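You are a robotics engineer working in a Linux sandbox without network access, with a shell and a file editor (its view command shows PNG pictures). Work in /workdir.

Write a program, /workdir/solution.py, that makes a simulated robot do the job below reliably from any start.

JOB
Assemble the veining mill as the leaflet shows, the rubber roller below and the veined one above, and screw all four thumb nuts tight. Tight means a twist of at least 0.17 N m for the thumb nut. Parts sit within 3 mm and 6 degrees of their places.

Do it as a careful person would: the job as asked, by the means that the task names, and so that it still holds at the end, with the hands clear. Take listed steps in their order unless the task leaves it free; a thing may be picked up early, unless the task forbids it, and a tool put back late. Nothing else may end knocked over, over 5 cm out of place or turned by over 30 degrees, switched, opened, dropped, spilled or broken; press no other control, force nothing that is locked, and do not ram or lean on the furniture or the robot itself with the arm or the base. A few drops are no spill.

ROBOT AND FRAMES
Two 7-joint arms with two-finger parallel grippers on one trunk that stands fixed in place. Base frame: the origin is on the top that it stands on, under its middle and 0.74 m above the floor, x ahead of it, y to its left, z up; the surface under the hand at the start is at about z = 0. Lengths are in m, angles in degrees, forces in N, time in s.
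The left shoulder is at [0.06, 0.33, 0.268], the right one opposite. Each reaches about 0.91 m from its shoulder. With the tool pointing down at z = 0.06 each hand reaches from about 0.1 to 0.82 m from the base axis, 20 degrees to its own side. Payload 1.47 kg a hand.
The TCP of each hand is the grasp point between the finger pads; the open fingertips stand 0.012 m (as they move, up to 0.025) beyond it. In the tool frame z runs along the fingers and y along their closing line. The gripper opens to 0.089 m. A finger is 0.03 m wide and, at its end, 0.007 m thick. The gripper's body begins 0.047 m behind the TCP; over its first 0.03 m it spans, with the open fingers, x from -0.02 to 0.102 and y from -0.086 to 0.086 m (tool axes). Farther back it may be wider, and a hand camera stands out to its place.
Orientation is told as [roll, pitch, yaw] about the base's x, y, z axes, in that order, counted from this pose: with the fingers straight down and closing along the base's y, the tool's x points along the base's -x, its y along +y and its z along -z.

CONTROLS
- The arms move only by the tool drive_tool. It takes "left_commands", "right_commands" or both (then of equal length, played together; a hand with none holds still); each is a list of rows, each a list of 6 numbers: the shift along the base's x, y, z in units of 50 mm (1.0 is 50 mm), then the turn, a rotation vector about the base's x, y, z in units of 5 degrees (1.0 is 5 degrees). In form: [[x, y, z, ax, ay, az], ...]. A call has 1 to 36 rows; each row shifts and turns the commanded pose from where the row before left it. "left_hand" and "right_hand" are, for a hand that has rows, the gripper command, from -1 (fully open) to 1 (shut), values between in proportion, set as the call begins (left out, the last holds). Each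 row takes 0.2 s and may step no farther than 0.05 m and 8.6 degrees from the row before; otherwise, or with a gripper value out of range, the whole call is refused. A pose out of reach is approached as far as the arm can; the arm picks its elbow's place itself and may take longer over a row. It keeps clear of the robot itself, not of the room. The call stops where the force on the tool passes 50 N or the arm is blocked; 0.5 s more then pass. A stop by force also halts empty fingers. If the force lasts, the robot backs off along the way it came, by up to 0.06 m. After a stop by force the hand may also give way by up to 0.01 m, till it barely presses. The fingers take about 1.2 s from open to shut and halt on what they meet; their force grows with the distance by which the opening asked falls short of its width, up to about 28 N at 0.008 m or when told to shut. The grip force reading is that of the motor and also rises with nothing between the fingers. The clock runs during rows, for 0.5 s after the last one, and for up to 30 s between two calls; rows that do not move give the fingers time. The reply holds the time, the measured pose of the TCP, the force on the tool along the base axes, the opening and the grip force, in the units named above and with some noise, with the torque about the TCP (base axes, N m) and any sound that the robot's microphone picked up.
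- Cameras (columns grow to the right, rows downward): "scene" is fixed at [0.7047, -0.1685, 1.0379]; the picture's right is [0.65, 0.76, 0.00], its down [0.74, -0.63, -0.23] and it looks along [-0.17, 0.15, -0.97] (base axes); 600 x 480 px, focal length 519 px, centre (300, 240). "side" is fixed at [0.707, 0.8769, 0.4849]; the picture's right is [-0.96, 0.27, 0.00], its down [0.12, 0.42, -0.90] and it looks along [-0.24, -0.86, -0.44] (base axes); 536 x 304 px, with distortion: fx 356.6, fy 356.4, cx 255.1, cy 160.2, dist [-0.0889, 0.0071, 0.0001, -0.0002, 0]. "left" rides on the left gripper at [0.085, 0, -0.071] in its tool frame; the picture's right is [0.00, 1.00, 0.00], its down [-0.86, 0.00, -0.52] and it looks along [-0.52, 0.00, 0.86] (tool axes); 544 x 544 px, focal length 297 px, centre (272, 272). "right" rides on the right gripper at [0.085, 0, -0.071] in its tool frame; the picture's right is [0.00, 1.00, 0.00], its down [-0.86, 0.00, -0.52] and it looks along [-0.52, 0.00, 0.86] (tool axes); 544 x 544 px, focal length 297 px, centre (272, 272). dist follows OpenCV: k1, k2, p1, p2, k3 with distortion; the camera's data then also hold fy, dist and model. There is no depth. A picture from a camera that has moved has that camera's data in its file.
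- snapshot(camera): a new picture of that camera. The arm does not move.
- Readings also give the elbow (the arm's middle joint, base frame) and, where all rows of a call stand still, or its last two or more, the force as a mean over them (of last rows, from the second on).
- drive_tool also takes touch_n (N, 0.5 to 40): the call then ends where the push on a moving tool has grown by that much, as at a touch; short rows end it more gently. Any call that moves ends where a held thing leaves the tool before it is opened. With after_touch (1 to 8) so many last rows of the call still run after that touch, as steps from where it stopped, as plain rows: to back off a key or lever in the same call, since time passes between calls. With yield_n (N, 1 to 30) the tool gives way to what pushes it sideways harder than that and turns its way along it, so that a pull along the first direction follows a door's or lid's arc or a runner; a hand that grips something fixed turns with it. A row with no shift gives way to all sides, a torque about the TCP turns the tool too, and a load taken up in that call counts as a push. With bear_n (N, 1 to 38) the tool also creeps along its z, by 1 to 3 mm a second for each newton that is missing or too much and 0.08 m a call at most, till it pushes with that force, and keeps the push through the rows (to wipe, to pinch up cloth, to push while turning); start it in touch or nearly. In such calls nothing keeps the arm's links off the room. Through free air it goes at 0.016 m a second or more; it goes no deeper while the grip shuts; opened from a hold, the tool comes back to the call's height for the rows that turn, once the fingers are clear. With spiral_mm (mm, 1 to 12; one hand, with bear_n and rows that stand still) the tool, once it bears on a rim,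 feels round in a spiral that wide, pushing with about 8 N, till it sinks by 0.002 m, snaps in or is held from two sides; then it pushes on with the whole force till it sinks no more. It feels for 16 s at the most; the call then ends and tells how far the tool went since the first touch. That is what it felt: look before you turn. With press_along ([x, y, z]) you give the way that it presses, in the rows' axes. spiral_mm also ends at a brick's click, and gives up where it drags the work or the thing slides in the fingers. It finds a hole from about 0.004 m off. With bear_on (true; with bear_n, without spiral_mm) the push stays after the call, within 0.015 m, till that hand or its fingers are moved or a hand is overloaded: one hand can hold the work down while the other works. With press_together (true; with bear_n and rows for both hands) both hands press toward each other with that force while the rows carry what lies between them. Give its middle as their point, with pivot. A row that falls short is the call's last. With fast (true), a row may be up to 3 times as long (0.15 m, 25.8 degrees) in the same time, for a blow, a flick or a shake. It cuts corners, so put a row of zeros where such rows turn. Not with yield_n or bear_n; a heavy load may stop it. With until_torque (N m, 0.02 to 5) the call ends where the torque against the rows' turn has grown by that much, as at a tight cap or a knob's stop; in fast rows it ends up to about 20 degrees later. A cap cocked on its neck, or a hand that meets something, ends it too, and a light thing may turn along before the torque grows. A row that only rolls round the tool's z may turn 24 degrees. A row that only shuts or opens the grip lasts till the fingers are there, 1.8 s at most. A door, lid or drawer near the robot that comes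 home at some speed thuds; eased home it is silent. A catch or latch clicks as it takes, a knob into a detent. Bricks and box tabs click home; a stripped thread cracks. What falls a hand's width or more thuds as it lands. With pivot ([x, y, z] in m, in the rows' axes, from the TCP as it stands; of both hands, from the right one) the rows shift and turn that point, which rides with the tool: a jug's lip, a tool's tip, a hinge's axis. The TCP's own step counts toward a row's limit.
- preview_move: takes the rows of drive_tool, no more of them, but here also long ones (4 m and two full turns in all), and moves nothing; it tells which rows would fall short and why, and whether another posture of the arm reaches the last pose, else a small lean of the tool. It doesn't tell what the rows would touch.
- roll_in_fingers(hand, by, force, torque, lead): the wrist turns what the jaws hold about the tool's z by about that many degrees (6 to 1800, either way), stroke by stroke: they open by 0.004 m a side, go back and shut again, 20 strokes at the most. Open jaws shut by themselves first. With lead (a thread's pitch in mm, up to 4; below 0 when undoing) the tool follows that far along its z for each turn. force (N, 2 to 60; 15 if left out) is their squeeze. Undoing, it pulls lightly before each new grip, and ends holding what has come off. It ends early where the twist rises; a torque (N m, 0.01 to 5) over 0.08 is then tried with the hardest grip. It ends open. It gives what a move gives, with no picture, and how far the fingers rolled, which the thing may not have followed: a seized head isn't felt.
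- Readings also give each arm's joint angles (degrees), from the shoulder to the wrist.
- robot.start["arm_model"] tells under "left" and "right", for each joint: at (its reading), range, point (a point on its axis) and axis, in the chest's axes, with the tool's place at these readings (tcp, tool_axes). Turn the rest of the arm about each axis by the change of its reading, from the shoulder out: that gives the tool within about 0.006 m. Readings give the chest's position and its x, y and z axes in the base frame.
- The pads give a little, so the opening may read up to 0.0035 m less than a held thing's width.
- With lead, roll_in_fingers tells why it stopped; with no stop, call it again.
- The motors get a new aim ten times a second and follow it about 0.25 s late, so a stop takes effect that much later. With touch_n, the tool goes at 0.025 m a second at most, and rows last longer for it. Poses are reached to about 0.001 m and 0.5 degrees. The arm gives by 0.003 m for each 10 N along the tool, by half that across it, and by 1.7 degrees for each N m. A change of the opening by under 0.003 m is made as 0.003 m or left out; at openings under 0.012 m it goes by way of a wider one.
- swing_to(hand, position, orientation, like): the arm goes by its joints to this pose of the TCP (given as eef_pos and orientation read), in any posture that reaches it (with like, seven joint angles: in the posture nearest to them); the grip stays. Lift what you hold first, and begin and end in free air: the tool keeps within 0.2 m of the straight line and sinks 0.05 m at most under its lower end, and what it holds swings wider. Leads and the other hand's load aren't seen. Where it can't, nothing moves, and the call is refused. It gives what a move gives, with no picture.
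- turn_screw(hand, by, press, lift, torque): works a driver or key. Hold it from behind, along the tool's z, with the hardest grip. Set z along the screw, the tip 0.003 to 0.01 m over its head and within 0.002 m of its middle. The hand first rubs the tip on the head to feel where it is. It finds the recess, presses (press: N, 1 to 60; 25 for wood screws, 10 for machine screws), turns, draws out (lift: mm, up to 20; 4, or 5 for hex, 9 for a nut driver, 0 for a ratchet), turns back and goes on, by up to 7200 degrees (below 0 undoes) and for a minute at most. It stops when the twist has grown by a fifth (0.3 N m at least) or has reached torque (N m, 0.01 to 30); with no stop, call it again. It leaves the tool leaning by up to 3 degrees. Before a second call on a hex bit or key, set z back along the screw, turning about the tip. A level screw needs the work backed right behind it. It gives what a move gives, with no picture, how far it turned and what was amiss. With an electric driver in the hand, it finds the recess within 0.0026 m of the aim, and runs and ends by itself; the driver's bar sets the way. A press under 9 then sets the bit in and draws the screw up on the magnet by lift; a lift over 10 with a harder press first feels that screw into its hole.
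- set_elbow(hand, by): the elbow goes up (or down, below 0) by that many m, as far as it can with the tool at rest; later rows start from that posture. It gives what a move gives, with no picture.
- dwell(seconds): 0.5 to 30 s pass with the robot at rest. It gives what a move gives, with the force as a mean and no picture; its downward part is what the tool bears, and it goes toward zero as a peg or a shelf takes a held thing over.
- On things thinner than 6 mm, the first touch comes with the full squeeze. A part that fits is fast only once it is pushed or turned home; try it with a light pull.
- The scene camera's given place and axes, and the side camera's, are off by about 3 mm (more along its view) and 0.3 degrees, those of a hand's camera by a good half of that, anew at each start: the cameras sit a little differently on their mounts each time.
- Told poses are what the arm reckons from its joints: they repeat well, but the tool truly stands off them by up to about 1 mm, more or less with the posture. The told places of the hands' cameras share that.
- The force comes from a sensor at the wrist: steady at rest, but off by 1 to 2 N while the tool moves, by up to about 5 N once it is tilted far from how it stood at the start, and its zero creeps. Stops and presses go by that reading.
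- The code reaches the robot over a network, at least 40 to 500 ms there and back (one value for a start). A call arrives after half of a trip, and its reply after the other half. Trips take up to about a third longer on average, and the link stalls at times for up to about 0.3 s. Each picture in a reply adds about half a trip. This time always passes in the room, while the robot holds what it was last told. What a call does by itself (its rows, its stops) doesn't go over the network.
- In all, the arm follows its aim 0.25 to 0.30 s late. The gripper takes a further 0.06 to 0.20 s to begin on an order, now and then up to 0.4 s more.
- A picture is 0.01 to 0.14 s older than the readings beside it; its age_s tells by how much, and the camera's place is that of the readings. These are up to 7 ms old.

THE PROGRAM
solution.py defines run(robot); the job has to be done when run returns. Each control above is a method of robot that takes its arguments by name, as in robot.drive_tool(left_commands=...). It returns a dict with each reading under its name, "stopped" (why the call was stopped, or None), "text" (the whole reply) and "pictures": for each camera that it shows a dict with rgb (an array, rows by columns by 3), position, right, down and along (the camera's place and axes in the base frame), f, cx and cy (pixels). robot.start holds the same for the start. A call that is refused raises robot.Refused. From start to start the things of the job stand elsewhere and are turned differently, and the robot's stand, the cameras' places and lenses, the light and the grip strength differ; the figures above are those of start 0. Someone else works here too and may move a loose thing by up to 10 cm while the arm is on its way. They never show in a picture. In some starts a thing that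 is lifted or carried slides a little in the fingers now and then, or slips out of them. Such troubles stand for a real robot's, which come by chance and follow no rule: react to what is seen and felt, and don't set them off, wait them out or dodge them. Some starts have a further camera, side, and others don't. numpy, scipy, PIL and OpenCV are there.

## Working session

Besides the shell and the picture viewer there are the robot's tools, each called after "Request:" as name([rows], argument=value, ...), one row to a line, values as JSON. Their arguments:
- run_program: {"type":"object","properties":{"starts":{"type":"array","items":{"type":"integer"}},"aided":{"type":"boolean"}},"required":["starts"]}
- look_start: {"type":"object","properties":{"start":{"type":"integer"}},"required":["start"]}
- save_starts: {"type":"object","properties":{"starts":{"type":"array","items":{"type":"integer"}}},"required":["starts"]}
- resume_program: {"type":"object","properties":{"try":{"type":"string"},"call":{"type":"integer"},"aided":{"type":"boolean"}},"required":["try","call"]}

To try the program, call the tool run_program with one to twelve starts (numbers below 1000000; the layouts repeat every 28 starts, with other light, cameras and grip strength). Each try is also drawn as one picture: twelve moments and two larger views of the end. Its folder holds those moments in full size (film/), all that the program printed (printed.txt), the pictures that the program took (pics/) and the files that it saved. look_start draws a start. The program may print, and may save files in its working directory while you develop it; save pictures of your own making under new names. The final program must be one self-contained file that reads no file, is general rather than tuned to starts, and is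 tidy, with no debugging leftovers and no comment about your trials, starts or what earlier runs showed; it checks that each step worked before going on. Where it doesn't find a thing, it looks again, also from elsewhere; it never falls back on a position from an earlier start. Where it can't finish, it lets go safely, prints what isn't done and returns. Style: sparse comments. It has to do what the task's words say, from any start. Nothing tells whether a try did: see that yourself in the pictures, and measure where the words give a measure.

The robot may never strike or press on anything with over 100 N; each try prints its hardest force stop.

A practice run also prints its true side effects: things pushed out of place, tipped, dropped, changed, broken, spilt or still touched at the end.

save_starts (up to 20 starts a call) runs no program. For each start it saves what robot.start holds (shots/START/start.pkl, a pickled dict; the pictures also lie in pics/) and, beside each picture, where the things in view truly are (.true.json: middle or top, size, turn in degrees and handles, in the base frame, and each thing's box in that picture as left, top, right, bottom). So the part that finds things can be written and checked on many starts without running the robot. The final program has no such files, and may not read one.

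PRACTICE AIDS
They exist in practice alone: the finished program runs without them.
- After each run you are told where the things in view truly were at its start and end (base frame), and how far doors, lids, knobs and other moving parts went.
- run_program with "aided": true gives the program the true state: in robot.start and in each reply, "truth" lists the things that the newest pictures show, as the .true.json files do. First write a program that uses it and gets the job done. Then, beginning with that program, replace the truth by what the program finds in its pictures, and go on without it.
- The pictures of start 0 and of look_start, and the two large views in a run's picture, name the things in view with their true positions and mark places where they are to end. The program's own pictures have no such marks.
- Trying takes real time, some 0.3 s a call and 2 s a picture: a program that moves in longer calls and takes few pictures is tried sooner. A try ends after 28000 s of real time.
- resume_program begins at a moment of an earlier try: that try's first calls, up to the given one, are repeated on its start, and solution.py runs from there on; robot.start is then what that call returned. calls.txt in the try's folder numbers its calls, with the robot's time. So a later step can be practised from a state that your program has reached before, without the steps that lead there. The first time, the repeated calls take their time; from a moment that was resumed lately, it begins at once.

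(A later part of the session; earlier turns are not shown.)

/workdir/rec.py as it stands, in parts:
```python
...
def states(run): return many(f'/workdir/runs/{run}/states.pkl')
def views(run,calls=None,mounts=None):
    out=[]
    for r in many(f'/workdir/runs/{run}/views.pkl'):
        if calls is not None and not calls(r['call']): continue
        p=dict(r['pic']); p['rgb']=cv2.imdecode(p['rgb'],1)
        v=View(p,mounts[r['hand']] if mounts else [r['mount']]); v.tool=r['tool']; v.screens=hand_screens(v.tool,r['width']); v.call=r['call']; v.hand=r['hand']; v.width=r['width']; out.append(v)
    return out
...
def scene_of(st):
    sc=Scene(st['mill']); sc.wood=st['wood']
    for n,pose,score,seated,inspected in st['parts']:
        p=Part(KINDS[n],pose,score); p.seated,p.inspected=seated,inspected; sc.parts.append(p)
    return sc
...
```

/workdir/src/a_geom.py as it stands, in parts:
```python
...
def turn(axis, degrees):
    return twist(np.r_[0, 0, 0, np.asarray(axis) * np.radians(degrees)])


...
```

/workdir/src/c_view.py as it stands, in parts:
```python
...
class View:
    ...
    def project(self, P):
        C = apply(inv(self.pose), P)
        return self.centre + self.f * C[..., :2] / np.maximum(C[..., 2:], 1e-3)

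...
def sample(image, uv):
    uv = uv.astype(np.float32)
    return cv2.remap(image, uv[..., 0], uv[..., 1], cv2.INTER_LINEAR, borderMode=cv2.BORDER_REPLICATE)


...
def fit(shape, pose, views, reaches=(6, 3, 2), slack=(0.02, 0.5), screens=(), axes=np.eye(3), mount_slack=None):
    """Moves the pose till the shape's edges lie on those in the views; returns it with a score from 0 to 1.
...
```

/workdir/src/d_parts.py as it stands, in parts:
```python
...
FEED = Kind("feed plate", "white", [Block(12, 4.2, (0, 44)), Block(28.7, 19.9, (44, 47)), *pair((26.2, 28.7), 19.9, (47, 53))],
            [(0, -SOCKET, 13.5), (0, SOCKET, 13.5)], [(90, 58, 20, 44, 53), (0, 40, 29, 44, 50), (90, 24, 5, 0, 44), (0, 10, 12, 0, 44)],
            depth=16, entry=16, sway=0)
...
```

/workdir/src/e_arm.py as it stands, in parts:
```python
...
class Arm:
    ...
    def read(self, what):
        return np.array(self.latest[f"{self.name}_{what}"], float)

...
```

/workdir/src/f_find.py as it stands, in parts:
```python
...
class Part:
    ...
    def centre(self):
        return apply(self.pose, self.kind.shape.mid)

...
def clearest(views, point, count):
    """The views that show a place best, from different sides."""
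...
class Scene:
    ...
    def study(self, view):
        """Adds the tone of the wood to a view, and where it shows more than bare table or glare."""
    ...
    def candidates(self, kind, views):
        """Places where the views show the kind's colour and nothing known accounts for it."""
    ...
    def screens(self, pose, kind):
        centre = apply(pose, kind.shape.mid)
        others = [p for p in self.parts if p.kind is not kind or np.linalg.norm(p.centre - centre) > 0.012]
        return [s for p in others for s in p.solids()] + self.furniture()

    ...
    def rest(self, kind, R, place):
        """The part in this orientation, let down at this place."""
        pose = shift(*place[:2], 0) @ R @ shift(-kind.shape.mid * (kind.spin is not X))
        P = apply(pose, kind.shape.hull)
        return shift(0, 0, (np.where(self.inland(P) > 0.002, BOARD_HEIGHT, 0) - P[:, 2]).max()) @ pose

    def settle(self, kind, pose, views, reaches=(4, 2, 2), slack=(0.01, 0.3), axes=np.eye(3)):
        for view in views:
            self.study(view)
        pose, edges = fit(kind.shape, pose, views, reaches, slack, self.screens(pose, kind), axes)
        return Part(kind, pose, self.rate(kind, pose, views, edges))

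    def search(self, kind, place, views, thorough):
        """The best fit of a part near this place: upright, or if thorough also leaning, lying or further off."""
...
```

View /workdir/v/a.png

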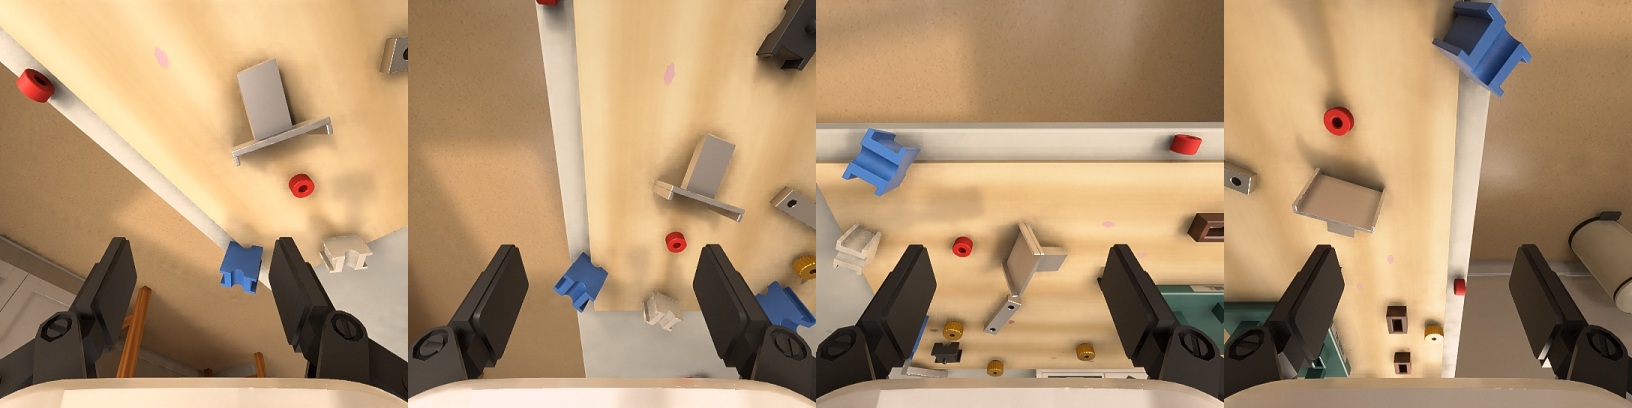

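```bash
cd /workdir && cat > t.py <<'E'
exec(open("/workdir/rec.py").read())
run='032_start136'; st=states(run)[0]; sc=scene_of(st); vs=views(run)
sc.parts=[p for p in sc.parts if not (p.kind is FEED and p.centre[1]>0)]
place=np.array([0.542,0.237,0.022])
circ=[v for v in vs if 87<v.call<99]; surv=[v for v in vs if 99<v.call<150][:12]
print([v.call for v in surv])
for name,V in (('circ',circ),('surv',surv)):
    for v in V: sc.study(v)
    c=sc.candidates(FEED,V); print(name,[P.round(3).tolist() for P in c[:9]])
    for P in [place]+[P for P in c if np.linalg.norm((P-place)[:2])<0.04]:
        p=sc.search(FEED,P,V,True); print('   ',P.round(3),p.centre.round(3),round(p.tilt),round(p.score,2))
    T=sc.rest(FEED,turn(Z,160)@turn(X,70),place); 
    for T in (T,sc.rest(FEED,turn(Z,160)@turn(X,-70),place)):
        p=sc.settle(FEED,T,clearest(V,place,4)); e=fit(FEED.shape,T,clearest(V,place,4),(4,2,2),(0.01,0.3),sc.screens(T,FEED))[1]; print('  true',p.centre.round(3),round(p.tilt),round(p.score,2),round(e,2))
    for v in V[:3]:
        print('   tones',(sample(v.tones,v.project(place+np.array([[0,0,0],[0.003,0.01,0.005],[-0.003,-0.012,-0.005]]))[None])[0]-v.wood).round(2).tolist())
E
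OMP_NUM_THREADS=1 python t.py
```

```text
[103, 107, 111, 115, 119, 123, 128, 132, 136, 140, 144, 148]
circ [[0.553, 0.232, 0.046], [0.67, 0.3, 0.046], [0.59, 0.085, 0.046]]
    [0.542 0.237 0.022] [0.541 0.238 0.022] 70 0.18
    [0.553 0.232 0.046] [0.544 0.238 0.025] 72 0.07
  true [0.541 0.238 0.022] 70 0.19 0.42
  true [0.542 0.239 0.021] 67 -0.2 0.07
   tones [[-0.20000000298023224, -0.05999999865889549, -0.15000000596046448], [-0.27000001072883606, -0.05000000074505806, -0.15000000596046448], [-0.1899999976158142, -0.05000000074505806, -0.1599999964237213]]
   tones [[-0.20999999344348907, -0.05999999865889549, -0.15000000596046448], [-0.28999999165534973, 0.009999999776482582, -0.019999999552965164], [-0.17000000178813934, -0.05000000074505806, -0.14000000059604645]]
   tones [[-0.20999999344348907, 0.019999999552965164, -0.019999999552965164], [-0.2199999988079071, 0.019999999552965164, -0.019999999552965164], [-0.12999999523162842, -0.029999999329447746, -0.10999999940395355]]
surv [[0.543, 0.225, 0.046], [0.602, -0.29, 0.046], [0.62, 0.005, 0.046], [0.558, 0.435, 0.046], [0.63, 0.142, 0.046], [0.568, 0.012, 0.046], [0.296, 0.425, 0.046], [0.562, -0.078, 0.046]]
    [0.542 0.237 0.022] [0.541 0.238 0.022] 71 0.37
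    [0.543 0.225 0.046] [0.54  0.234 0.024] 81 0.09
  true [0.541 0.238 0.022] 71 0.37 0.53
  true [0.541 0.238 0.019] 72 -0.1 0.12
   tones [[0.05999999865889549, -0.0, -0.009999999776482582], [0.05999999865889549, -0.0, -0.009999999776482582], [0.05999999865889549, -0.0, -0.009999999776482582]]
   tones [[0.1899999976158142, -0.05000000074505806, -0.0], [0.1899999976158142, -0.05999999865889549, -0.009999999776482582], [0.1899999976158142, -0.05000000074505806, 0.0]]
   tones [[0.1899999976158142, -0.019999999552965164, 0.009999999776482582], [0.18000000715255737, -0.009999999776482582, 0.009999999776482582], [0.1899999976158142, -0.019999999552965164, 0.0]]
```

```bash
cd /workdir && ls && wc -l src/*.py && cat build.sh && cat src/a_geom.py src/b_shape.py src/c_view.py
```

```text
bak
base.py
build.sh
calib.pkl
data.py
dev.py
devtail.py
drop.py
ed.py
ev.py
exp.py
geo.py
ih.py
ih2.py
ih3.py
lg.sh
m1.py
m2.py
m3.py
mount9L.pkl
mounts.pkl
o1.txt
o2.txt
pics
quick.py
rc.py
rc2.py
rec.py
runs
sc28.pkl
sc29.pkl
shots
sim.py
solution.py
src
start0
t.py
tf.py
tools_truth.py
tp.py
tr.sh
v
   86 src/a_geom.py
  126 src/b_shape.py
  149 src/c_view.py
  101 src/d_parts.py
  199 src/e_arm.py
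  285 src/f_find.py
  263 src/g_plan.py
  460 src/h_job.py
 1669 total
cd /workdir; cat src/*.py devtail.py > solution.py; python -c "exec(open('solution.py').read())"
"""Assembles the veining mill: finds the parts with the hand cameras, fits them by touch and tightens the nuts."""
import collections
import functools
import itertools

import cv2
import numpy as np
from scipy import ndimage
from scipy.spatial.transform import Rotation

MM = 0.001
X, Y, Z = np.eye(3)


# ---------------------------------------------------------------- poses (4 x 4 matrices)

def unit(v):
    return v / (np.linalg.norm(v, axis=-1, keepdims=True) + 1e-12)


def shift(*xyz):
    T = np.eye(4)
    T[:3, 3] = np.ravel(xyz)
    return T


def lift(T, height):
    return shift(0, 0, height) @ T


def turn(axis, degrees):
    return twist(np.r_[0, 0, 0, np.asarray(axis) * np.radians(degrees)])


def twist(v):
    T = shift(v[:3])
    T[:3, :3] = cv2.Rodrigues(np.asarray(v[3:], float))[0]
    return T


def untwist(T):
    return np.r_[T[:3, 3], Rotation.from_matrix(T[:3, :3]).as_rotvec()]


def inv(T):
    U = np.eye(4)
    U[:3, :3] = T[:3, :3].T
    U[:3, 3] = -T[:3, 3] @ T[:3, :3]
    return U


def apply(T, P):
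    return P @ T[:3, :3].T + T[:3, 3]


def about(point, T):
    return shift(point) @ T @ shift(-np.asarray(point))


def angle(a, b):
    return np.degrees(np.arccos(np.clip(unit(a) @ unit(b), -1, 1)))


def align(a, b):
    """The smallest turn that takes direction a to direction b."""
    axis = np.cross(a, b)
    if np.linalg.norm(axis) < 1e-9:
        axis = np.cross(a, X if abs(a[0]) < 0.9 else Y)
    return turn(unit(axis), angle(a, b))


def heading(v):
    return np.degrees(np.arctan2(v[1], v[0]))


def apart(A, B):
    """Distance and angle between two poses."""
    d = untwist(inv(A) @ B)
    return np.linalg.norm(d[:3]), np.degrees(np.linalg.norm(d[3:]))


def between(A, B, share):
    T = twist(np.r_[0, 0, 0, untwist(B @ inv(A))[3:] * share]) @ A
    T[:3, 3] = A[:3, 3] + share * (B[:3, 3] - A[:3, 3])
    return T


# ---------------------------------------------------------------- shapes (sizes in mm)

class Block:
    """A box, or with an axis the cylinder that fills it; a size is a range or a half width."""

    def __init__(self, x, y, z, axis=None, cut=False):
        self.lo, self.hi = np.array([(-s, s) if np.isscalar(s) else s for s in (x, y, z)], float).T * MM
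        self.mid, self.half = (self.lo + self.hi) / 2, (self.hi - self.lo) / 2
        self.axis, self.cut = axis, cut
        if axis is not None:
            self.along, self.u, self.v = np.roll(np.eye(3), -axis, 0)
            self.radius, self.length = self.half @ self.u, self.half @ self.along

    def distance(self, P):
        """How far the points lie outside; below zero inside."""
        d = np.abs(P - self.mid)
        if self.axis is None:
            out = np.moveaxis(d - self.half, -1, 0)
        else:
            out = np.array([d @ self.along - self.length, np.hypot(d @ self.u, d @ self.v) - self.radius])
        return np.sqrt((np.maximum(out, 0) ** 2).sum(0)) + np.minimum(out.max(0), 0)

    def skin(self, step):
        """Points all over the surface."""
        if self.axis is None:
            P = lattice(*(np.linspace(-h, h, int(np.ceil(2 * h / step)) + 1) for h in self.half))
            return self.mid + P[(np.abs(P) >= self.half - 1e-9).any(1)]
        ring = self.ring(max(8, round(2 * np.pi * self.radius / step)))
        rings = [(self.radius, s) for s in np.linspace(-self.length, self.length, int(np.ceil(2 * self.length / step)) + 1)]
        rings += [(r, s * self.length) for r in np.arange(self.radius - step, 0, -step) for s in (-1, 1)]
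        return np.vstack([self.mid + r * ring + s * self.along for r, s in rings])

    def ring(self, n):
        a = (np.arange(n)[:, None] + 0.5) * 2 * np.pi / n
        return np.cos(a) * self.u + np.sin(a) * self.v

    def corners(self):
        if self.axis is None:
            return self.mid + self.half * lattice((-1, 1), (-1, 1), (-1, 1))
        return np.vstack([self.mid + self.radius * self.ring(20) + s * self.length * self.along for s in (-1, 1)])

    def edges(self, step):
        """Points and tangents wherever this block may give the shape an edge."""
        if self.axis is None:
            for a, u, v in (np.roll(np.eye(3), k, 0) for k in range(3)):
                for i, j in itertools.product((-1, 1), repeat=2):
                    yield line(self.mid + self.half * (i * u + j * v), a, self.half @ a, step)
            return
        ring = self.ring(max(10, round(2 * np.pi * self.radius / step)))
        for s in (-1, 1):
            yield self.mid + self.radius * ring + s * self.length * self.along, np.cross(self.along, ring)
            if self.cut:
                yield line(self.mid + s * self.radius * self.u, self.along, self.length, step)


def lattice(*axes):
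    return np.stack(np.meshgrid(*axes, indexing="ij"), -1).reshape(-1, len(axes))


def line(mid, along, half, step):
    n = max(1, round(2 * half / step))
    return mid + ((np.arange(n)[:, None] + 0.5) * 2 / n - 1) * half * along, np.tile(along, (n, 1))


class Shape:
    def __init__(self, blocks, step=2.0, cell=0.5):
        self.blocks, self.step, self.cell = blocks, step * MM, cell * MM
        self.solids = [b for b in blocks if not b.cut]
        self.hull = np.vstack([b.corners() for b in self.solids])
        self.lo, self.hi = np.min([b.lo for b in self.solids], 0), np.max([b.hi for b in self.solids], 0)
        self.mid, self.reach = (self.lo + self.hi) / 2, np.linalg.norm(self.hi - self.lo) / 2
        self.grid = None
        skin = np.vstack([b.skin(max(2 * self.step, self.reach / 12)) for b in self.solids])
        self.skin = skin[self.holds(skin - 0.002 * (skin - self.mid))]
        P, T = (np.vstack(a) for a in zip(*(e for b in blocks for e in b.edges(self.step))))
        u = unit(np.cross(T, np.eye(3)[np.abs(T).argmin(1)]))
        a = (np.arange(16)[:, None, None] + 0.5) * np.pi / 8
        round_about = np.cos(a) * u + np.sin(a) * np.cross(T, u)
        free = ~self.holds(P + 0.2 * MM * round_about)
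        count = free.sum(0)
        crease = (np.abs(count - 12) <= 1) | (np.abs(count - 4) <= 1)
        self.points, self.tangents, self.convex = P[crease], T[crease], count[crease] > 8
        self.outward = unit((round_about * free[..., None]).sum(0))[crease]

    def holds(self, P):
        inside = np.zeros(P.shape[:-1], bool)
        for b in self.blocks:
            inside = inside & (b.distance(P) > 0) if b.cut else inside | (b.distance(P) <= 0)
        return inside

    def distance(self, P):
        return np.min([b.distance(P) for b in self.solids], 0)

    def hides(self, P, eye):
        """Whether the shape lies between these points and the eye."""
        if self.grid is None:
            axes = [np.arange(a - 0.5 * self.cell, b + 1.5 * self.cell, self.cell) for a, b in zip(self.lo, self.hi)]
            self.grid = self.holds(lattice(*axes)).reshape([len(a) for a in axes])
        way = unit(eye - P).astype(np.float32)
        steps = np.cumsum(np.minimum(1.2 ** np.arange(60), 0.07 * self.reach / self.cell)).astype(np.float32)
        steps = steps[steps < 2 * self.reach / self.cell]
        at = ((P - self.lo) / self.cell + 1).astype(np.float32)
        index = [np.clip((at[:, k, None] + way[:, k, None] * steps).astype(int), 0, n - 1)
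                 for k, n in enumerate(self.grid.shape)]
        return self.grid[tuple(index)].any(1)

    def outline(self, eye):
        """The edges seen from the eye: points, tangents, outward normals and which of them are contours."""
        sight = unit(eye - self.points)
        facing = (sight * self.outward).sum(1)
        aside = np.abs((sight * np.cross(self.tangents, self.outward)).sum(1))
        seen = np.where(self.convex, facing + aside > 0.02, facing - aside > 0.15)
        found = [(self.points[seen], self.tangents[seen], self.outward[seen], (facing < aside)[seen])]
        for b in self.solids:
            if b.axis is not None:
                d = (eye - b.mid) * (1 - b.along)
                c = min(1.0, b.radius / np.linalg.norm(d))
                for s in (-1, 1):
                    n = c * unit(d) + s * np.sqrt(1 - c * c) * np.cross(b.along, unit(d))
                    P, T = line(b.mid + b.radius * n, b.along, b.length, self.step)
                    found.append((P, T, np.tile(n, (len(P), 1)), np.ones(len(P), bool)))
        P, T, N, contour = (np.concatenate(a) for a in zip(*found))
        seen = ~self.hides(P + N * self.cell, eye)
        return P[seen], T[seen], N[seen], contour[seen]


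# ---------------------------------------------------------------- pictures and edge fitting

class View:
    """A picture with its camera. mount is a one-item list: the hand camera's measured offset from its told place."""

    def __init__(self, picture, mount, screens=()):
        self.rgb, self.f = np.ascontiguousarray(picture["rgb"]), picture["f"]
        self.centre = np.array([picture["cx"], picture["cy"]]) - 0.5
        if "dist" in picture:
            K = np.array([[self.f, 0, self.centre[0]], [0, picture.get("fy", self.f), self.centre[1]], [0, 0, 1]])
            self.rgb = cv2.undistort(self.rgb, K, np.array(picture["dist"], float), None, K * [[1], [self.f / K[1, 1]], [1]])
            self.centre[1] *= self.f / K[1, 1]
        self.told = shift(picture["position"])
        axes = np.array([picture[k] for k in ("right", "down", "along")]).T
        self.told[:3, :3] = Rotation.from_matrix(axes).as_matrix()
        self.mount, self.screens = mount, list(screens)
        self.size = np.array(self.rgb.shape[1::-1])
        logs = np.log(cv2.GaussianBlur(self.rgb.astype(np.float32), (0, 0), 0.6) + 25)
        self.tones = cv2.transform(logs, np.array([[0.3, 0.5, 0.2], [0.7, -0.7, 0], [0.35, 0.35, -0.7]], np.float32))

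    @property
    def pose(self):
        return self.told @ self.mount[0]

    @property
    def eye(self):
        return self.pose[:3, 3]

    def project(self, P):
        C = apply(inv(self.pose), P)
        return self.centre + self.f * C[..., :2] / np.maximum(C[..., 2:], 1e-3)

    def rays(self, uv):
        d = (np.asarray(uv) - self.centre) / self.f
        return np.concatenate([d, np.ones(d.shape[:-1] + (1,))], -1) @ self.pose[:3, :3].T

    def ground(self, uv, z):
        d = self.rays(uv)
        return self.eye + d * ((z - self.eye[2]) / np.minimum(d[..., 2:], -1e-3))

    def sees(self, P, screens=(), border=4):
        """Whether the points are in the picture and behind none of the screens, each a pose and a block."""
        uv = self.project(P)
        seen = ((uv > border) & (uv < self.size - 1 - border)).all(-1)
        screens = self.screens + list(screens)
        if not screens or not seen.any():
            return seen
        poses, mid, half = (np.array(a) for a in zip(*((T, b.mid, b.half) for T, b in screens)))
        eye, start = (np.einsum("k...i,kij->k...j", Q - poses[:, None, :3, 3], poses[:, :3, :3]) - mid[:, None]
                      for Q in (self.eye[None], P.mean(0, keepdims=True)))
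        near = crosses(start, eye, half[:, None] + np.linalg.norm(P - P.mean(0), axis=1).max())[:, 0]
        for k in np.flatnonzero(near):
            seen &= ~crosses(apply(inv(poses[k]), P) - mid[k], eye[k], half[k])
        return seen


def crosses(start, end, half):
    """Whether lines pass through a box about the origin."""
    way = end - start + 1e-12
    a, b = (-half - start) / way, (half - start) / way
    enter, leave = np.minimum(a, b).max(-1), np.maximum(a, b).min(-1)
    return (enter < leave) & (enter < 1) & (leave > 0.004)


def sample(image, uv):
    uv = uv.astype(np.float32)
    return cv2.remap(image, uv[..., 0], uv[..., 1], cv2.INTER_LINEAR, borderMode=cv2.BORDER_REPLICATE)


class Edges:
    """The brightness and colour steps that a view shows across the edges of a shape at a pose."""

    def __init__(self, view, shape, pose, reach, screens=()):
        P, T, N, contour = shape.outline(apply(inv(pose), view.eye))
        P, T, N = apply(pose, P), T @ pose[:3, :3].T, N @ pose[:3, :3].T
        plane = np.cross(T, unit(P - view.eye))
        keep = view.sees(P, screens) & (np.linalg.norm(plane, axis=1) > 0.25)
        self.count = keep.sum()
        if not self.count:
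            return
        P, N, plane = P[keep], N[keep], plane[keep]
        self.weight = np.linalg.norm(plane, axis=1) * np.where(contour[keep], 1.0, 0.6)
        self.points, self.contour = P, contour[keep]
        plane *= np.where((plane * N).sum(1, keepdims=True) < 0, -1, 1)
        camera = view.pose
        C, local = apply(inv(camera), P), plane @ camera[:3, :3]
        self.uv, self.normal = view.project(P), unit(local[:, :2])
        local *= (view.f / C[:, 2] / np.linalg.norm(local[:, :2], axis=1))[:, None]
        pull = local @ camera[:3, :3].T
        self.by_pose = np.hstack([pull, np.cross(P - apply(pose, shape.mid), pull)])
        self.by_mount = -np.hstack([local, np.cross(C, local)])
        offsets = np.arange(-2 * reach - 3, 2 * reach + 4) / 2
        uv = self.uv[:, None] + offsets[:, None] * self.normal[:, None]
        side = self.normal[:, None, ::-1] * (1, -1) * 1.2
        rows = [sample(view.tones, uv + s * side) for s in (-1, 0, 1)]
        mean = sum(rows) / 3
        step = np.linalg.norm(mean[:, 2:] - mean[:, :-2], axis=2)
        askew = np.linalg.norm(rows[2] - rows[0], axis=2)[:, 1:-1] / 2.4
        before, here, after = step[:, :-2], step[:, 1:-1], step[:, 2:]
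        peak = (here > before) & (here >= after)
        self.offsets = offsets[2:-2] + 0.25 * np.where(peak, (after - before) / (2 * here - before - after + 1e-9), 0)
        clean = np.maximum(here - 1.2 * askew[:, 1:-1], 0)
        self.strength = peak * clean ** 2 / (clean ** 2 + 0.035 ** 2) * (0.6 + 0.4 * clean / (clean + 0.1))

    def match(self, moved, sigma):
        """For edges that have moved by so many pixels: where the steps draw them, and how firmly."""
        w = self.strength * np.exp(-0.5 * ((self.offsets - moved[:, None]) / sigma) ** 2)
        total = w.sum(1)
        return (w * self.offsets).sum(1) / (total + 1e-9), total / (total + 0.25) * self.weight, w.max(1)


def fit(shape, pose, views, reaches=(6, 3, 2), slack=(0.02, 0.5), screens=(), axes=np.eye(3), mount_slack=None):
    """Moves the pose till the shape's edges lie on those in the views; returns it with a score from 0 to 1.

    slack says how far the pose may be off (m and rad, in all or along each of the axes).
    With mount_slack the camera's offset on the hand is measured as well.
    """
    slack = np.r_[slack[0] * np.ones(3), slack[1] * np.ones(3)]
    if mount_slack:
        slack = np.r_[slack, np.repeat(mount_slack, 3)]
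    gone, doubt = np.zeros(len(slack)), np.diag(slack ** -2)
    for k in (slice(0, 3), slice(3, 6)):
        doubt[k, k] = axes @ doubt[k, k] @ axes.T
    for reach in reaches:
        sets = [e for e in (Edges(v, shape, pose, reach, screens) for v in views) if e.count]
        if sum(e.count for e in sets) < 8:
            return pose, 0.0
        if mount_slack:
            gone[6:] = untwist(views[0].mount[0])
        slopes = [np.hstack([e.by_pose, e.by_mount])[:, :len(slack)] for e in sets]
        J, step = np.vstack(slopes), np.zeros(len(slack))
        for sigma in np.maximum(reach * np.array([0.6, 0.5, 0.4, 0.33, 0.3]), 0.6):
            aim, w, _ = (np.concatenate(a) for a in zip(*(e.match(s @ step, sigma) for e, s in zip(sets, slopes))))
            w = w / (2 * sigma) ** 2
            step = np.linalg.solve(J.T @ (J * w[:, None]) + doubt, J.T @ (w * aim) - doubt @ gone)
        gone += step
        pose = about(apply(pose, shape.mid), twist(step[:6])) @ pose
        if mount_slack:
            views[0].mount[0] = views[0].mount[0] @ twist(step[6:])
    return pose, support(sets, np.concatenate([e.match(s @ step, 0.9)[2] for e, s in zip(sets, slopes)]))


def support(sets, matches):
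    """The mean of how well the edges match in all, and of how well they do in the worst direction."""
    weights, across = np.concatenate([e.weight for e in sets]), unit(np.vstack([e.by_pose[:, :3] for e in sets]))
    mean, spare = np.average(matches, weights=weights), 0.01 * weights.sum() * np.eye(3)
    found, wanted = (across.T @ (across * w[:, None]) for w in (weights * matches, weights))
    return (mean + np.linalg.eigvals(np.linalg.solve(wanted + spare, found + mean * spare)).real.min()) / 2
```

```bash
cd /workdir && cat src/d_parts.py src/e_arm.py
```

```text
# ---------------------------------------------------------------- the mill and its parts

def ramp(value, zero, one):
    return np.clip((value - zero) / (one - zero), 0, 1)


def paint(colour, tones):
    """How well tones, counted from those of the board's wood, fit a colour."""
    light, red, yellow = np.moveaxis(tones, -1, 0)
    green = ramp(red - 0.5 * yellow, -0.04, -0.08)
    if colour == "green":
        return green
    if colour == "blue":
        return ramp(yellow, -0.27, -0.36) * (1 - green)
    if colour == "red":
        return ramp(red, 0.2, 0.3)
    if colour == "brass":
        return np.maximum(ramp(yellow, 0.08, 0.16), ramp(yellow - red, 0.08, 0.14)) * ramp(red, 0.3, 0.2)
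    low, high, warmest = GREYS[colour]
    grey = ramp(yellow, warmest + 0.04, warmest) * ramp(yellow, -0.36, -0.28) * (1 - green)
    return grey * ramp(light, low - 0.25, low) * ramp(light, high + 0.25, high)


def pair(x, y, z, **how):
    """Two blocks mirrored in x."""
    return [Block(side, y, z, **how) for side in (x, (-x[1], -x[0]))]


def rod(radius, z, x=0, y=0, cut=False):
    return Block((x - radius, x + radius), (y - radius, y + radius), z, 2, cut)


def bearing(height, *grooves):
    return [Block(12, 13, (0, height)), *pair((8.5, 12), 18, (0, height)),
            *(Block(12, 6.4, (z - 6.4, z + 6.4), 0, cut=True) for z in grooves)]


def roller(end):
    return [Block(40, 20, 20, 0), Block(42.7, 11, 11, 0), Block((-72, end), 6, 6, 0)]


class Kind:
    """A sort of part, in the axes in which it sits in the mill.

    faces: where the jaws can take it, as (turn about z, width, half length, lowest z, highest z), the usual grip first.
    depth: how far the fingertips pass the top of that face. spin: the axis of a round part.
    entry, fall: how far above its seat it meets its guides, and may be let go. flips: half turns that leave it as it was.
    sway: the tilt from which it rights itself on a flat top.
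    """

    def __init__(self, name, colour, blocks, seats, faces, depth, entry, fall=0, spin=None, flips="z", sway=12):
        self.name, self.colour, self.spin, self.sway = name, colour, spin, sway
        self.seats = [shift(np.array(seat) * MM) for seat in seats]
        self.faces = [(degrees, *np.array(sizes) * MM) for degrees, *sizes in faces]
        self.depth, self.entry, self.fall = depth * MM, entry * MM, fall * MM
        large = max(b.half.max() for b in blocks) > 0.025
        self.shape = Shape(blocks, 2.0 if large else 1.5, 0.8 if large else 0.5)
        self.rough = Shape(blocks, 4.0 if large else 3.0, 1.0)
        self.alike = [np.eye(4)] + [about(self.shape.mid, turn({"x": X, "y": Y, "z": Z}[a], 180)) for a in flips]


GREYS = {"black": (-3, -0.45, -0.08), "rubber": (-0.9, -0.05, -0.08), "steel": (-0.5, 1, -0.065), "white": (-0.2, 1, -0.08)}
BOARD_HEIGHT = 0.009
POST, STUD, SOCKET = 58, 26, 44
STUDS = [(x, y) for x in (-POST, POST) for y in (-STUD, STUD)]


def on_both_posts(z):
    return [(-POST, 0, z), (POST, 0, z)]


FEED = Kind("feed plate", "white", [Block(12, 4.2, (0, 44)), Block(28.7, 19.9, (44, 47)), *pair((26.2, 28.7), 19.9, (47, 53))],
            [(0, -SOCKET, 13.5), (0, SOCKET, 13.5)], [(90, 58, 20, 44, 53), (0, 40, 29, 44, 50), (90, 24, 5, 0, 44), (0, 10, 12, 0, 44)],
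            depth=16, entry=16, sway=0)
BOTTOM = Kind("bottom bearing", "white", bearing(26, 26), on_both_posts(13.5),
              [(90, 24, 18, 0, 26), (0, 36, 12, 0, 26)], depth=10, entry=97, fall=45)
RUBBER = Kind("rubber roller", "rubber", roller(72), [(0, 0, 39.5)], [(0, 40, 40, -1, 1)], depth=5, entry=77, fall=35, spin=X)
MIDDLE = Kind("middle bearing", "blue", bearing(42, 0, 42), on_both_posts(39.5),
              [(90, 24, 18, 0, 42), (0, 36, 12, 0, 42)], depth=13, entry=71, fall=15, flips="xyz")
VEINED = Kind("veined roller", "brass", roller(81) + [Block((81, 95), 29, 29, 0)], [(0, 0, 81.5)], [(0, 40, 40, -1, 1)],
              depth=9, entry=35, fall=5, spin=X, flips="")
TOP = Kind("top bearing", "black", bearing(16, 0) + [rod(2.8, (16, 22))], on_both_posts(81.5),
           [(90, 24, 18, 0, 16), (0, 36, 12, 0, 16)], depth=8, entry=29, fall=22)
PAD = Kind("spring pad", "red", [rod(8.55, (0, 11)), rod(3.3, (0, 11), cut=True)], on_both_posts(97.5),
           [(90, 17.5, 1, 0, 11)], depth=7, entry=8, fall=4, spin=Z, flips="xyz", sway=36)
BAR = Kind("yoke bar", "steel", [Block(9, 36, (0, 9)), *(rod(3.4, (0, 9), y=y, cut=True) for y in (-STUD, STUD))],
           on_both_posts(110), [(90, 18, 36, 0, 9), (0, 72, 9, 0, 9)], depth=6.5, entry=21, fall=4, flips="xyz", sway=36)
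NUT = Kind("thumb nut", "brass", [rod(7, (0, 4)), rod(11.9, (4, 15)), rod(3, (0, 15), cut=True)],
           [(x, y, 119) for x, y in STUDS], [(90, 24, 1, 4, 15)], depth=10, entry=12, spin=Z, sway=24)
LEAFLET_ORDER = [FEED, BOTTOM, RUBBER, MIDDLE, VEINED, TOP, PAD, BAR, NUT]

FRAME = Shape([Block(84.5, 65.5, (0, 13)), *(rod(2.9, (110, 131), x, y) for x, y in STUDS)] + [
    b for s in (np.array([1, 1]), np.array([-1, -1])) for b in (
        Block(15.3, sorted(s * (35.7, 52.3)), (13, 29)), Block(12.3, sorted(s * (38.7, 49.3)), (13, 29), cut=True),
        *pair((50, 66), sorted(s * (13.4, 34.8)), (13, 107)), *pair((52, 64), sorted(s * (15.4, 34.8)), (107, 110)))], 3, 1.0)
BOARD = Block(409, (-210, 138), (-9, 0))
STANDS = pair((36, 74), (-162, -138), (0, 14)) + [
    Block((x - 5, x + 5), (y - 14, y + 14), (0, z)) for x in (-323, -207) for y, z in ((10, 36), (-110, 26))]
LEAFLET, LEAFLET_POSE = Block(212, (0, 150), (-10, 298)), shift(0, 0.142, 0) @ turn(X, -30)

# ---------------------------------------------------------------- arms

OPEN, TRAVEL = 0.089, 0.22
ELBOW_BACK = -0.105  # a wall stands behind the robot
LEFTMOST = {"left": 3, "right": 90}  # turned further, the left shoulder's housing meets the leaflet
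DOWN = turn(Y, 180)
CAMERA = shift(0.085, 0, -0.071) @ turn(Y, -31.25) @ turn(Z, 90)


def tool_pose(position, yaw, lean=0.0):
    return shift(position) @ turn(Z, yaw) @ turn(Y, lean) @ DOWN


def tip_reach(width):
    """How far the fingertips stand beyond the TCP; the fingers swing on links."""
    return 0.025 - 0.0507 + np.sqrt(0.0507 ** 2 - (width / 2 - 0.0105) ** 2)


def finger_blocks(width, spare=0.0):
    """Pad, backing and knuckle of both fingers in the tool frame."""
    base = np.array([0, width / 2, tip_reach(width)]) / MM
    boxes = np.array([[(-15, 0, -39), (15, 6.5, 0)], [(-8, 6, -40), (8, 13, -8)], [(-13, 1, -55), (13, 18, -39)]]) + base
    boxes = np.concatenate([boxes, np.sort(boxes * (1, -1, 1), axis=1)]) + [[-spare], [spare]]
    return [Block(*box.T) for box in boxes]


@functools.cache
def hand_skin(width):
    """Points on the fingers and on the rest of the hand, at an opening in whole mm."""
    side, tip = width / 2, tip_reach(width * MM) / MM
    links = [np.linspace((x, s * a[0], a[1]), (x, s * b[0], b[1]), 12) * MM for s in (-1, 1) for half, a, b in (
        (13, (side + 1, tip - 55), (22, -50)), (7, (side + 18, tip - 42), (side + 52, tip - 62)),
        (7, (side + 52, tip - 62), (side + 45, tip - 95))) for x in (-half, 0, half)]
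    body = [Block((-20, 28), 50, (-90, -44)), Block((-32, 32), 45, (-150, -90)), Block((66, 105), 15, (-97, -58)),
            Block((28, 70), 15, (-125, -92)), Block((-54, -25), 17, (-117, -78)), rod(45, (-290, -150))]
    return (np.vstack([b.skin(0.003 if k % 3 < 2 else 0.006) for k, b in enumerate(finger_blocks(width * MM))]),
            np.vstack(links + [b.skin(0.005 if k == 0 else 0.015) for k, b in enumerate(body)]))


def hand_screens(tool, width):
    return [(tool, b) for b in finger_blocks(width, 1.0) + [Block((-20, 30), 90, (-150, -42))]]


class Arm:
    def __init__(self, robot, name, latest):
        self.robot, self.name, self.latest = robot, name, latest
        self.model = {k: np.array(v, float) for k, v in robot.start["arm_model"][name].items()}
        self.chest = np.array(robot.start["chest position"])
        self.shoulder = self.chest + self.model["point"][0]
        self.mount = [np.eye(4)]
        self.aim = self.pose
        self.in_hand = inv(View(robot.start["pictures"][name], self.mount).told) @ self.pose

    def read(self, what):
        return np.array(self.latest[f"{self.name}_{what}"], float)

    @property
    def pose(self):
        T = shift(self.read("eef_pos"))
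        T[:3, :3] = Rotation.from_euler("xyz", self.read("orientation"), degrees=True).as_matrix()
        return T @ DOWN

    @property
    def width(self):
        return float(self.read("gripper_width"))

    def chain(self, joints):
        """The joints' points and axes and the tool's pose at these joint angles."""
        m, T, points, axes = self.model, shift(self.chest), [], []
        for point, axis, change in zip(m["point"], unit(m["axis"]), joints - m["at"]):
            points.append(apply(T, point))
            axes.append(T[:3, :3] @ axis)
            step = turn(axis, change)
            step[:3, 3] = point - step[:3, :3] @ point
            T = T @ step
        tool = shift(m["tcp"])
        tool[:3, :3] = m["tool_axes"].T
        return np.array(points), np.array(axes), T @ tool

    def posture(self, T):
        """Joint angles for a tool pose with the elbow upright, or None where it is out of reach."""
        way, sign = heading(T[:3, 3] - 0.2 * T[:3, 2] - self.shoulder), np.sign(self.model["axis"][0, 2])
        for facing in np.minimum(way + np.array([0, -14, 14]), LEFTMOST[self.name]):
            q = np.array([sign * facing, 10, sign * (way - facing), 110, 0, 60, 0])
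            _, axes, now = self.chain(q)
            q[6] = np.degrees(untwist(T @ inv(now))[3:] @ axes[6])
            for _ in range(25):
                points, axes, now = self.chain(q)
                miss = np.r_[T[:3, 3] - now[:3, 3], 0.3 * untwist(T @ inv(now))[3:]]
                if np.linalg.norm(miss) < 3e-4:
                    break
                J = np.vstack([np.cross(axes, now[:3, 3] - points).T, 0.3 * axes.T])[:, 1:]
                step = np.linalg.solve(J.T @ J + 1e-4 * np.eye(6), J.T @ miss)
                q[1:] += np.degrees(step * min(1, 0.4 / np.abs(step).max()))
            else:
                return None
            if points[3, 0] < ELBOW_BACK:
                return None
            q[6] = (q[6] + 180) % 360 - 180
            low, high = self.model["range"].T
            if (np.minimum(q - low, high - q) > (7, 7, 7, 3, 7, 7, 7)).all() and q[3] > 25 and q[5] > 15:
                return q
        return None

    def above(self, T, height):
        """The pose at this height at least, as far out from the shoulder as the arm needs there; or None."""
        raised, away = lift(T, max(0, height - T[2, 3])), unit((T[:3, 3] - self.shoulder) * (1, 1, 0))
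        poses = (shift(away * out) @ raised for out in (0, 0.025, 0.05, 0.08))
        return next((P for P in poses if self.posture(P) is not None), None)

    def call(self, control, **arguments):
        self.latest.update(getattr(self.robot, control)(**arguments))
        return self.latest

    def drive(self, path, width=None, still=0, **options):
        """Plays the poses as rows; returns why it stopped early, or None."""
        rows, before = [], self.aim
        for T in list(path) + [path[-1] if len(path) else self.aim] * still:
            rows.append(np.r_[(T[:3, 3] - before[:3, 3]) / 0.05, np.degrees(untwist(T @ inv(before))[3:]) / 5].tolist())
            before = T
        if width is not None:
            options[f"{self.name}_hand"] = float(np.clip(1 - 2 * width / OPEN, -1, 1))
        for k in range(0, len(rows), 36):
            stopped = self.call("drive_tool", **{f"{self.name}_commands": rows[k:k + 36]}, **options)["stopped"]
            if stopped:
                break
        if stopped and "row's line" in stopped:
            path = [self.aim, *path]
            line = [between(A, B, k / 10) for A, B in zip(path, path[1:]) for k in range(11)]
            self.aim = min(line, key=lambda T: np.dot(apart(T, self.pose), (1, 0.001)))
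        else:
            self.aim = self.pose if stopped else before
        return stopped

    def go(self, *targets, pace=0.04, **options):
        """Straight moves from the commanded pose through the targets; pace is a row's length, for all or for each."""
        path, before = [], self.aim
        for T, step in zip(targets, np.broadcast_to(pace, len(targets))):
            length, degrees = apart(before, T)
            n = max(1, int(np.ceil(max(length / step, degrees / 7.5) - 1e-6)))
            path += [between(before, T, (k + 1) / n) for k in range(n)]
            before = T
        return self.drive(path, **options)

    def bend(self, T, joints, pace=0.04):
        """A straight move on which the tool turns the way that the joints allow."""
        start, before = self.read("joint angles"), self.aim
        first, last = inv(self.chain(start)[2]) @ before, inv(self.chain(joints)[2]) @ T

        def at(share):
            pose = self.chain(start + share * (joints - start))[2] @ between(first, last, share)
            pose[:3, 3] = between(before, T, share)[:3, 3]
            return pose

        degrees = max(apart(at(k / 12), at((k + 1) / 12))[1] for k in range(12)) * 12
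        n = int(max(apart(before, T)[0] / pace, degrees / 7.5)) + 1
        return self.drive([at((k + 1) / n) for k in range(n)])

    def grip(self, width):
        return self.drive([], width, still=1)

    def ways(self, A, B):
        """Poses that the tool may pass on a level swing, whether it goes by the joints or in a straight line."""
        for joints, place in zip(np.linspace(self.posture(A), self.posture(B), 17), np.linspace(A[:3, 3], B[:3, 3], 17)):
            T = self.chain(joints)[2]
            yield from (shift(place - T[:3, 3]) @ T, lift(T, place[2] - T[2, 3]))

    def swing(self, T):
        """Goes to a pose by the joints, or in a straight line where the tool would dip on that way."""
        joints = self.posture(T)
        heights = [self.chain(q)[2][2, 3] for q in np.linspace(self.read("joint angles"), joints, 11)]
        if min(heights) < min(heights[0], heights[-1], TRAVEL) - 0.008:
            return self.bend(T, joints)
        orientation = Rotation.from_matrix((T @ inv(DOWN))[:3, :3]).as_euler("xyz", degrees=True)
        try:
            stopped = self.call("swing_to", hand=self.name, position=T[:3, 3].tolist(), orientation=orientation.tolist(),
                                like=joints.tolist())["stopped"]
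        except self.robot.Refused:
            return self.bend(T, joints)
        self.aim = self.pose if stopped else T
        return stopped

    def roll(self, degrees, **options):
        """Winds the open hand back, so that one stroke of the wrist does it, and turns what is between the fingers."""
        back = self.read("joint angles")[6] - 125
        self.drive([self.aim @ turn(Z, a) for a in np.linspace(0, back, int(abs(back) / 22) + 2)[1:]])
        stopped = self.call("roll_in_fingers", hand=self.name, by=degrees, **options)["stopped"]
        self.aim = self.pose
        return stopped or ""

    def look(self):
        """A picture at rest, with the camera placed by the same readings that the moves go by."""
        self.call("dwell", seconds=0.5)
        view = View(self.call("snapshot", camera=self.name)["pictures"][self.name], self.mount)
        view.told[:3, 3] += (self.pose - view.told @ self.in_hand)[:3, 3]
        view.tool = view.told @ self.in_hand
        view.screens = hand_screens(view.tool, self.width)
        return view
```

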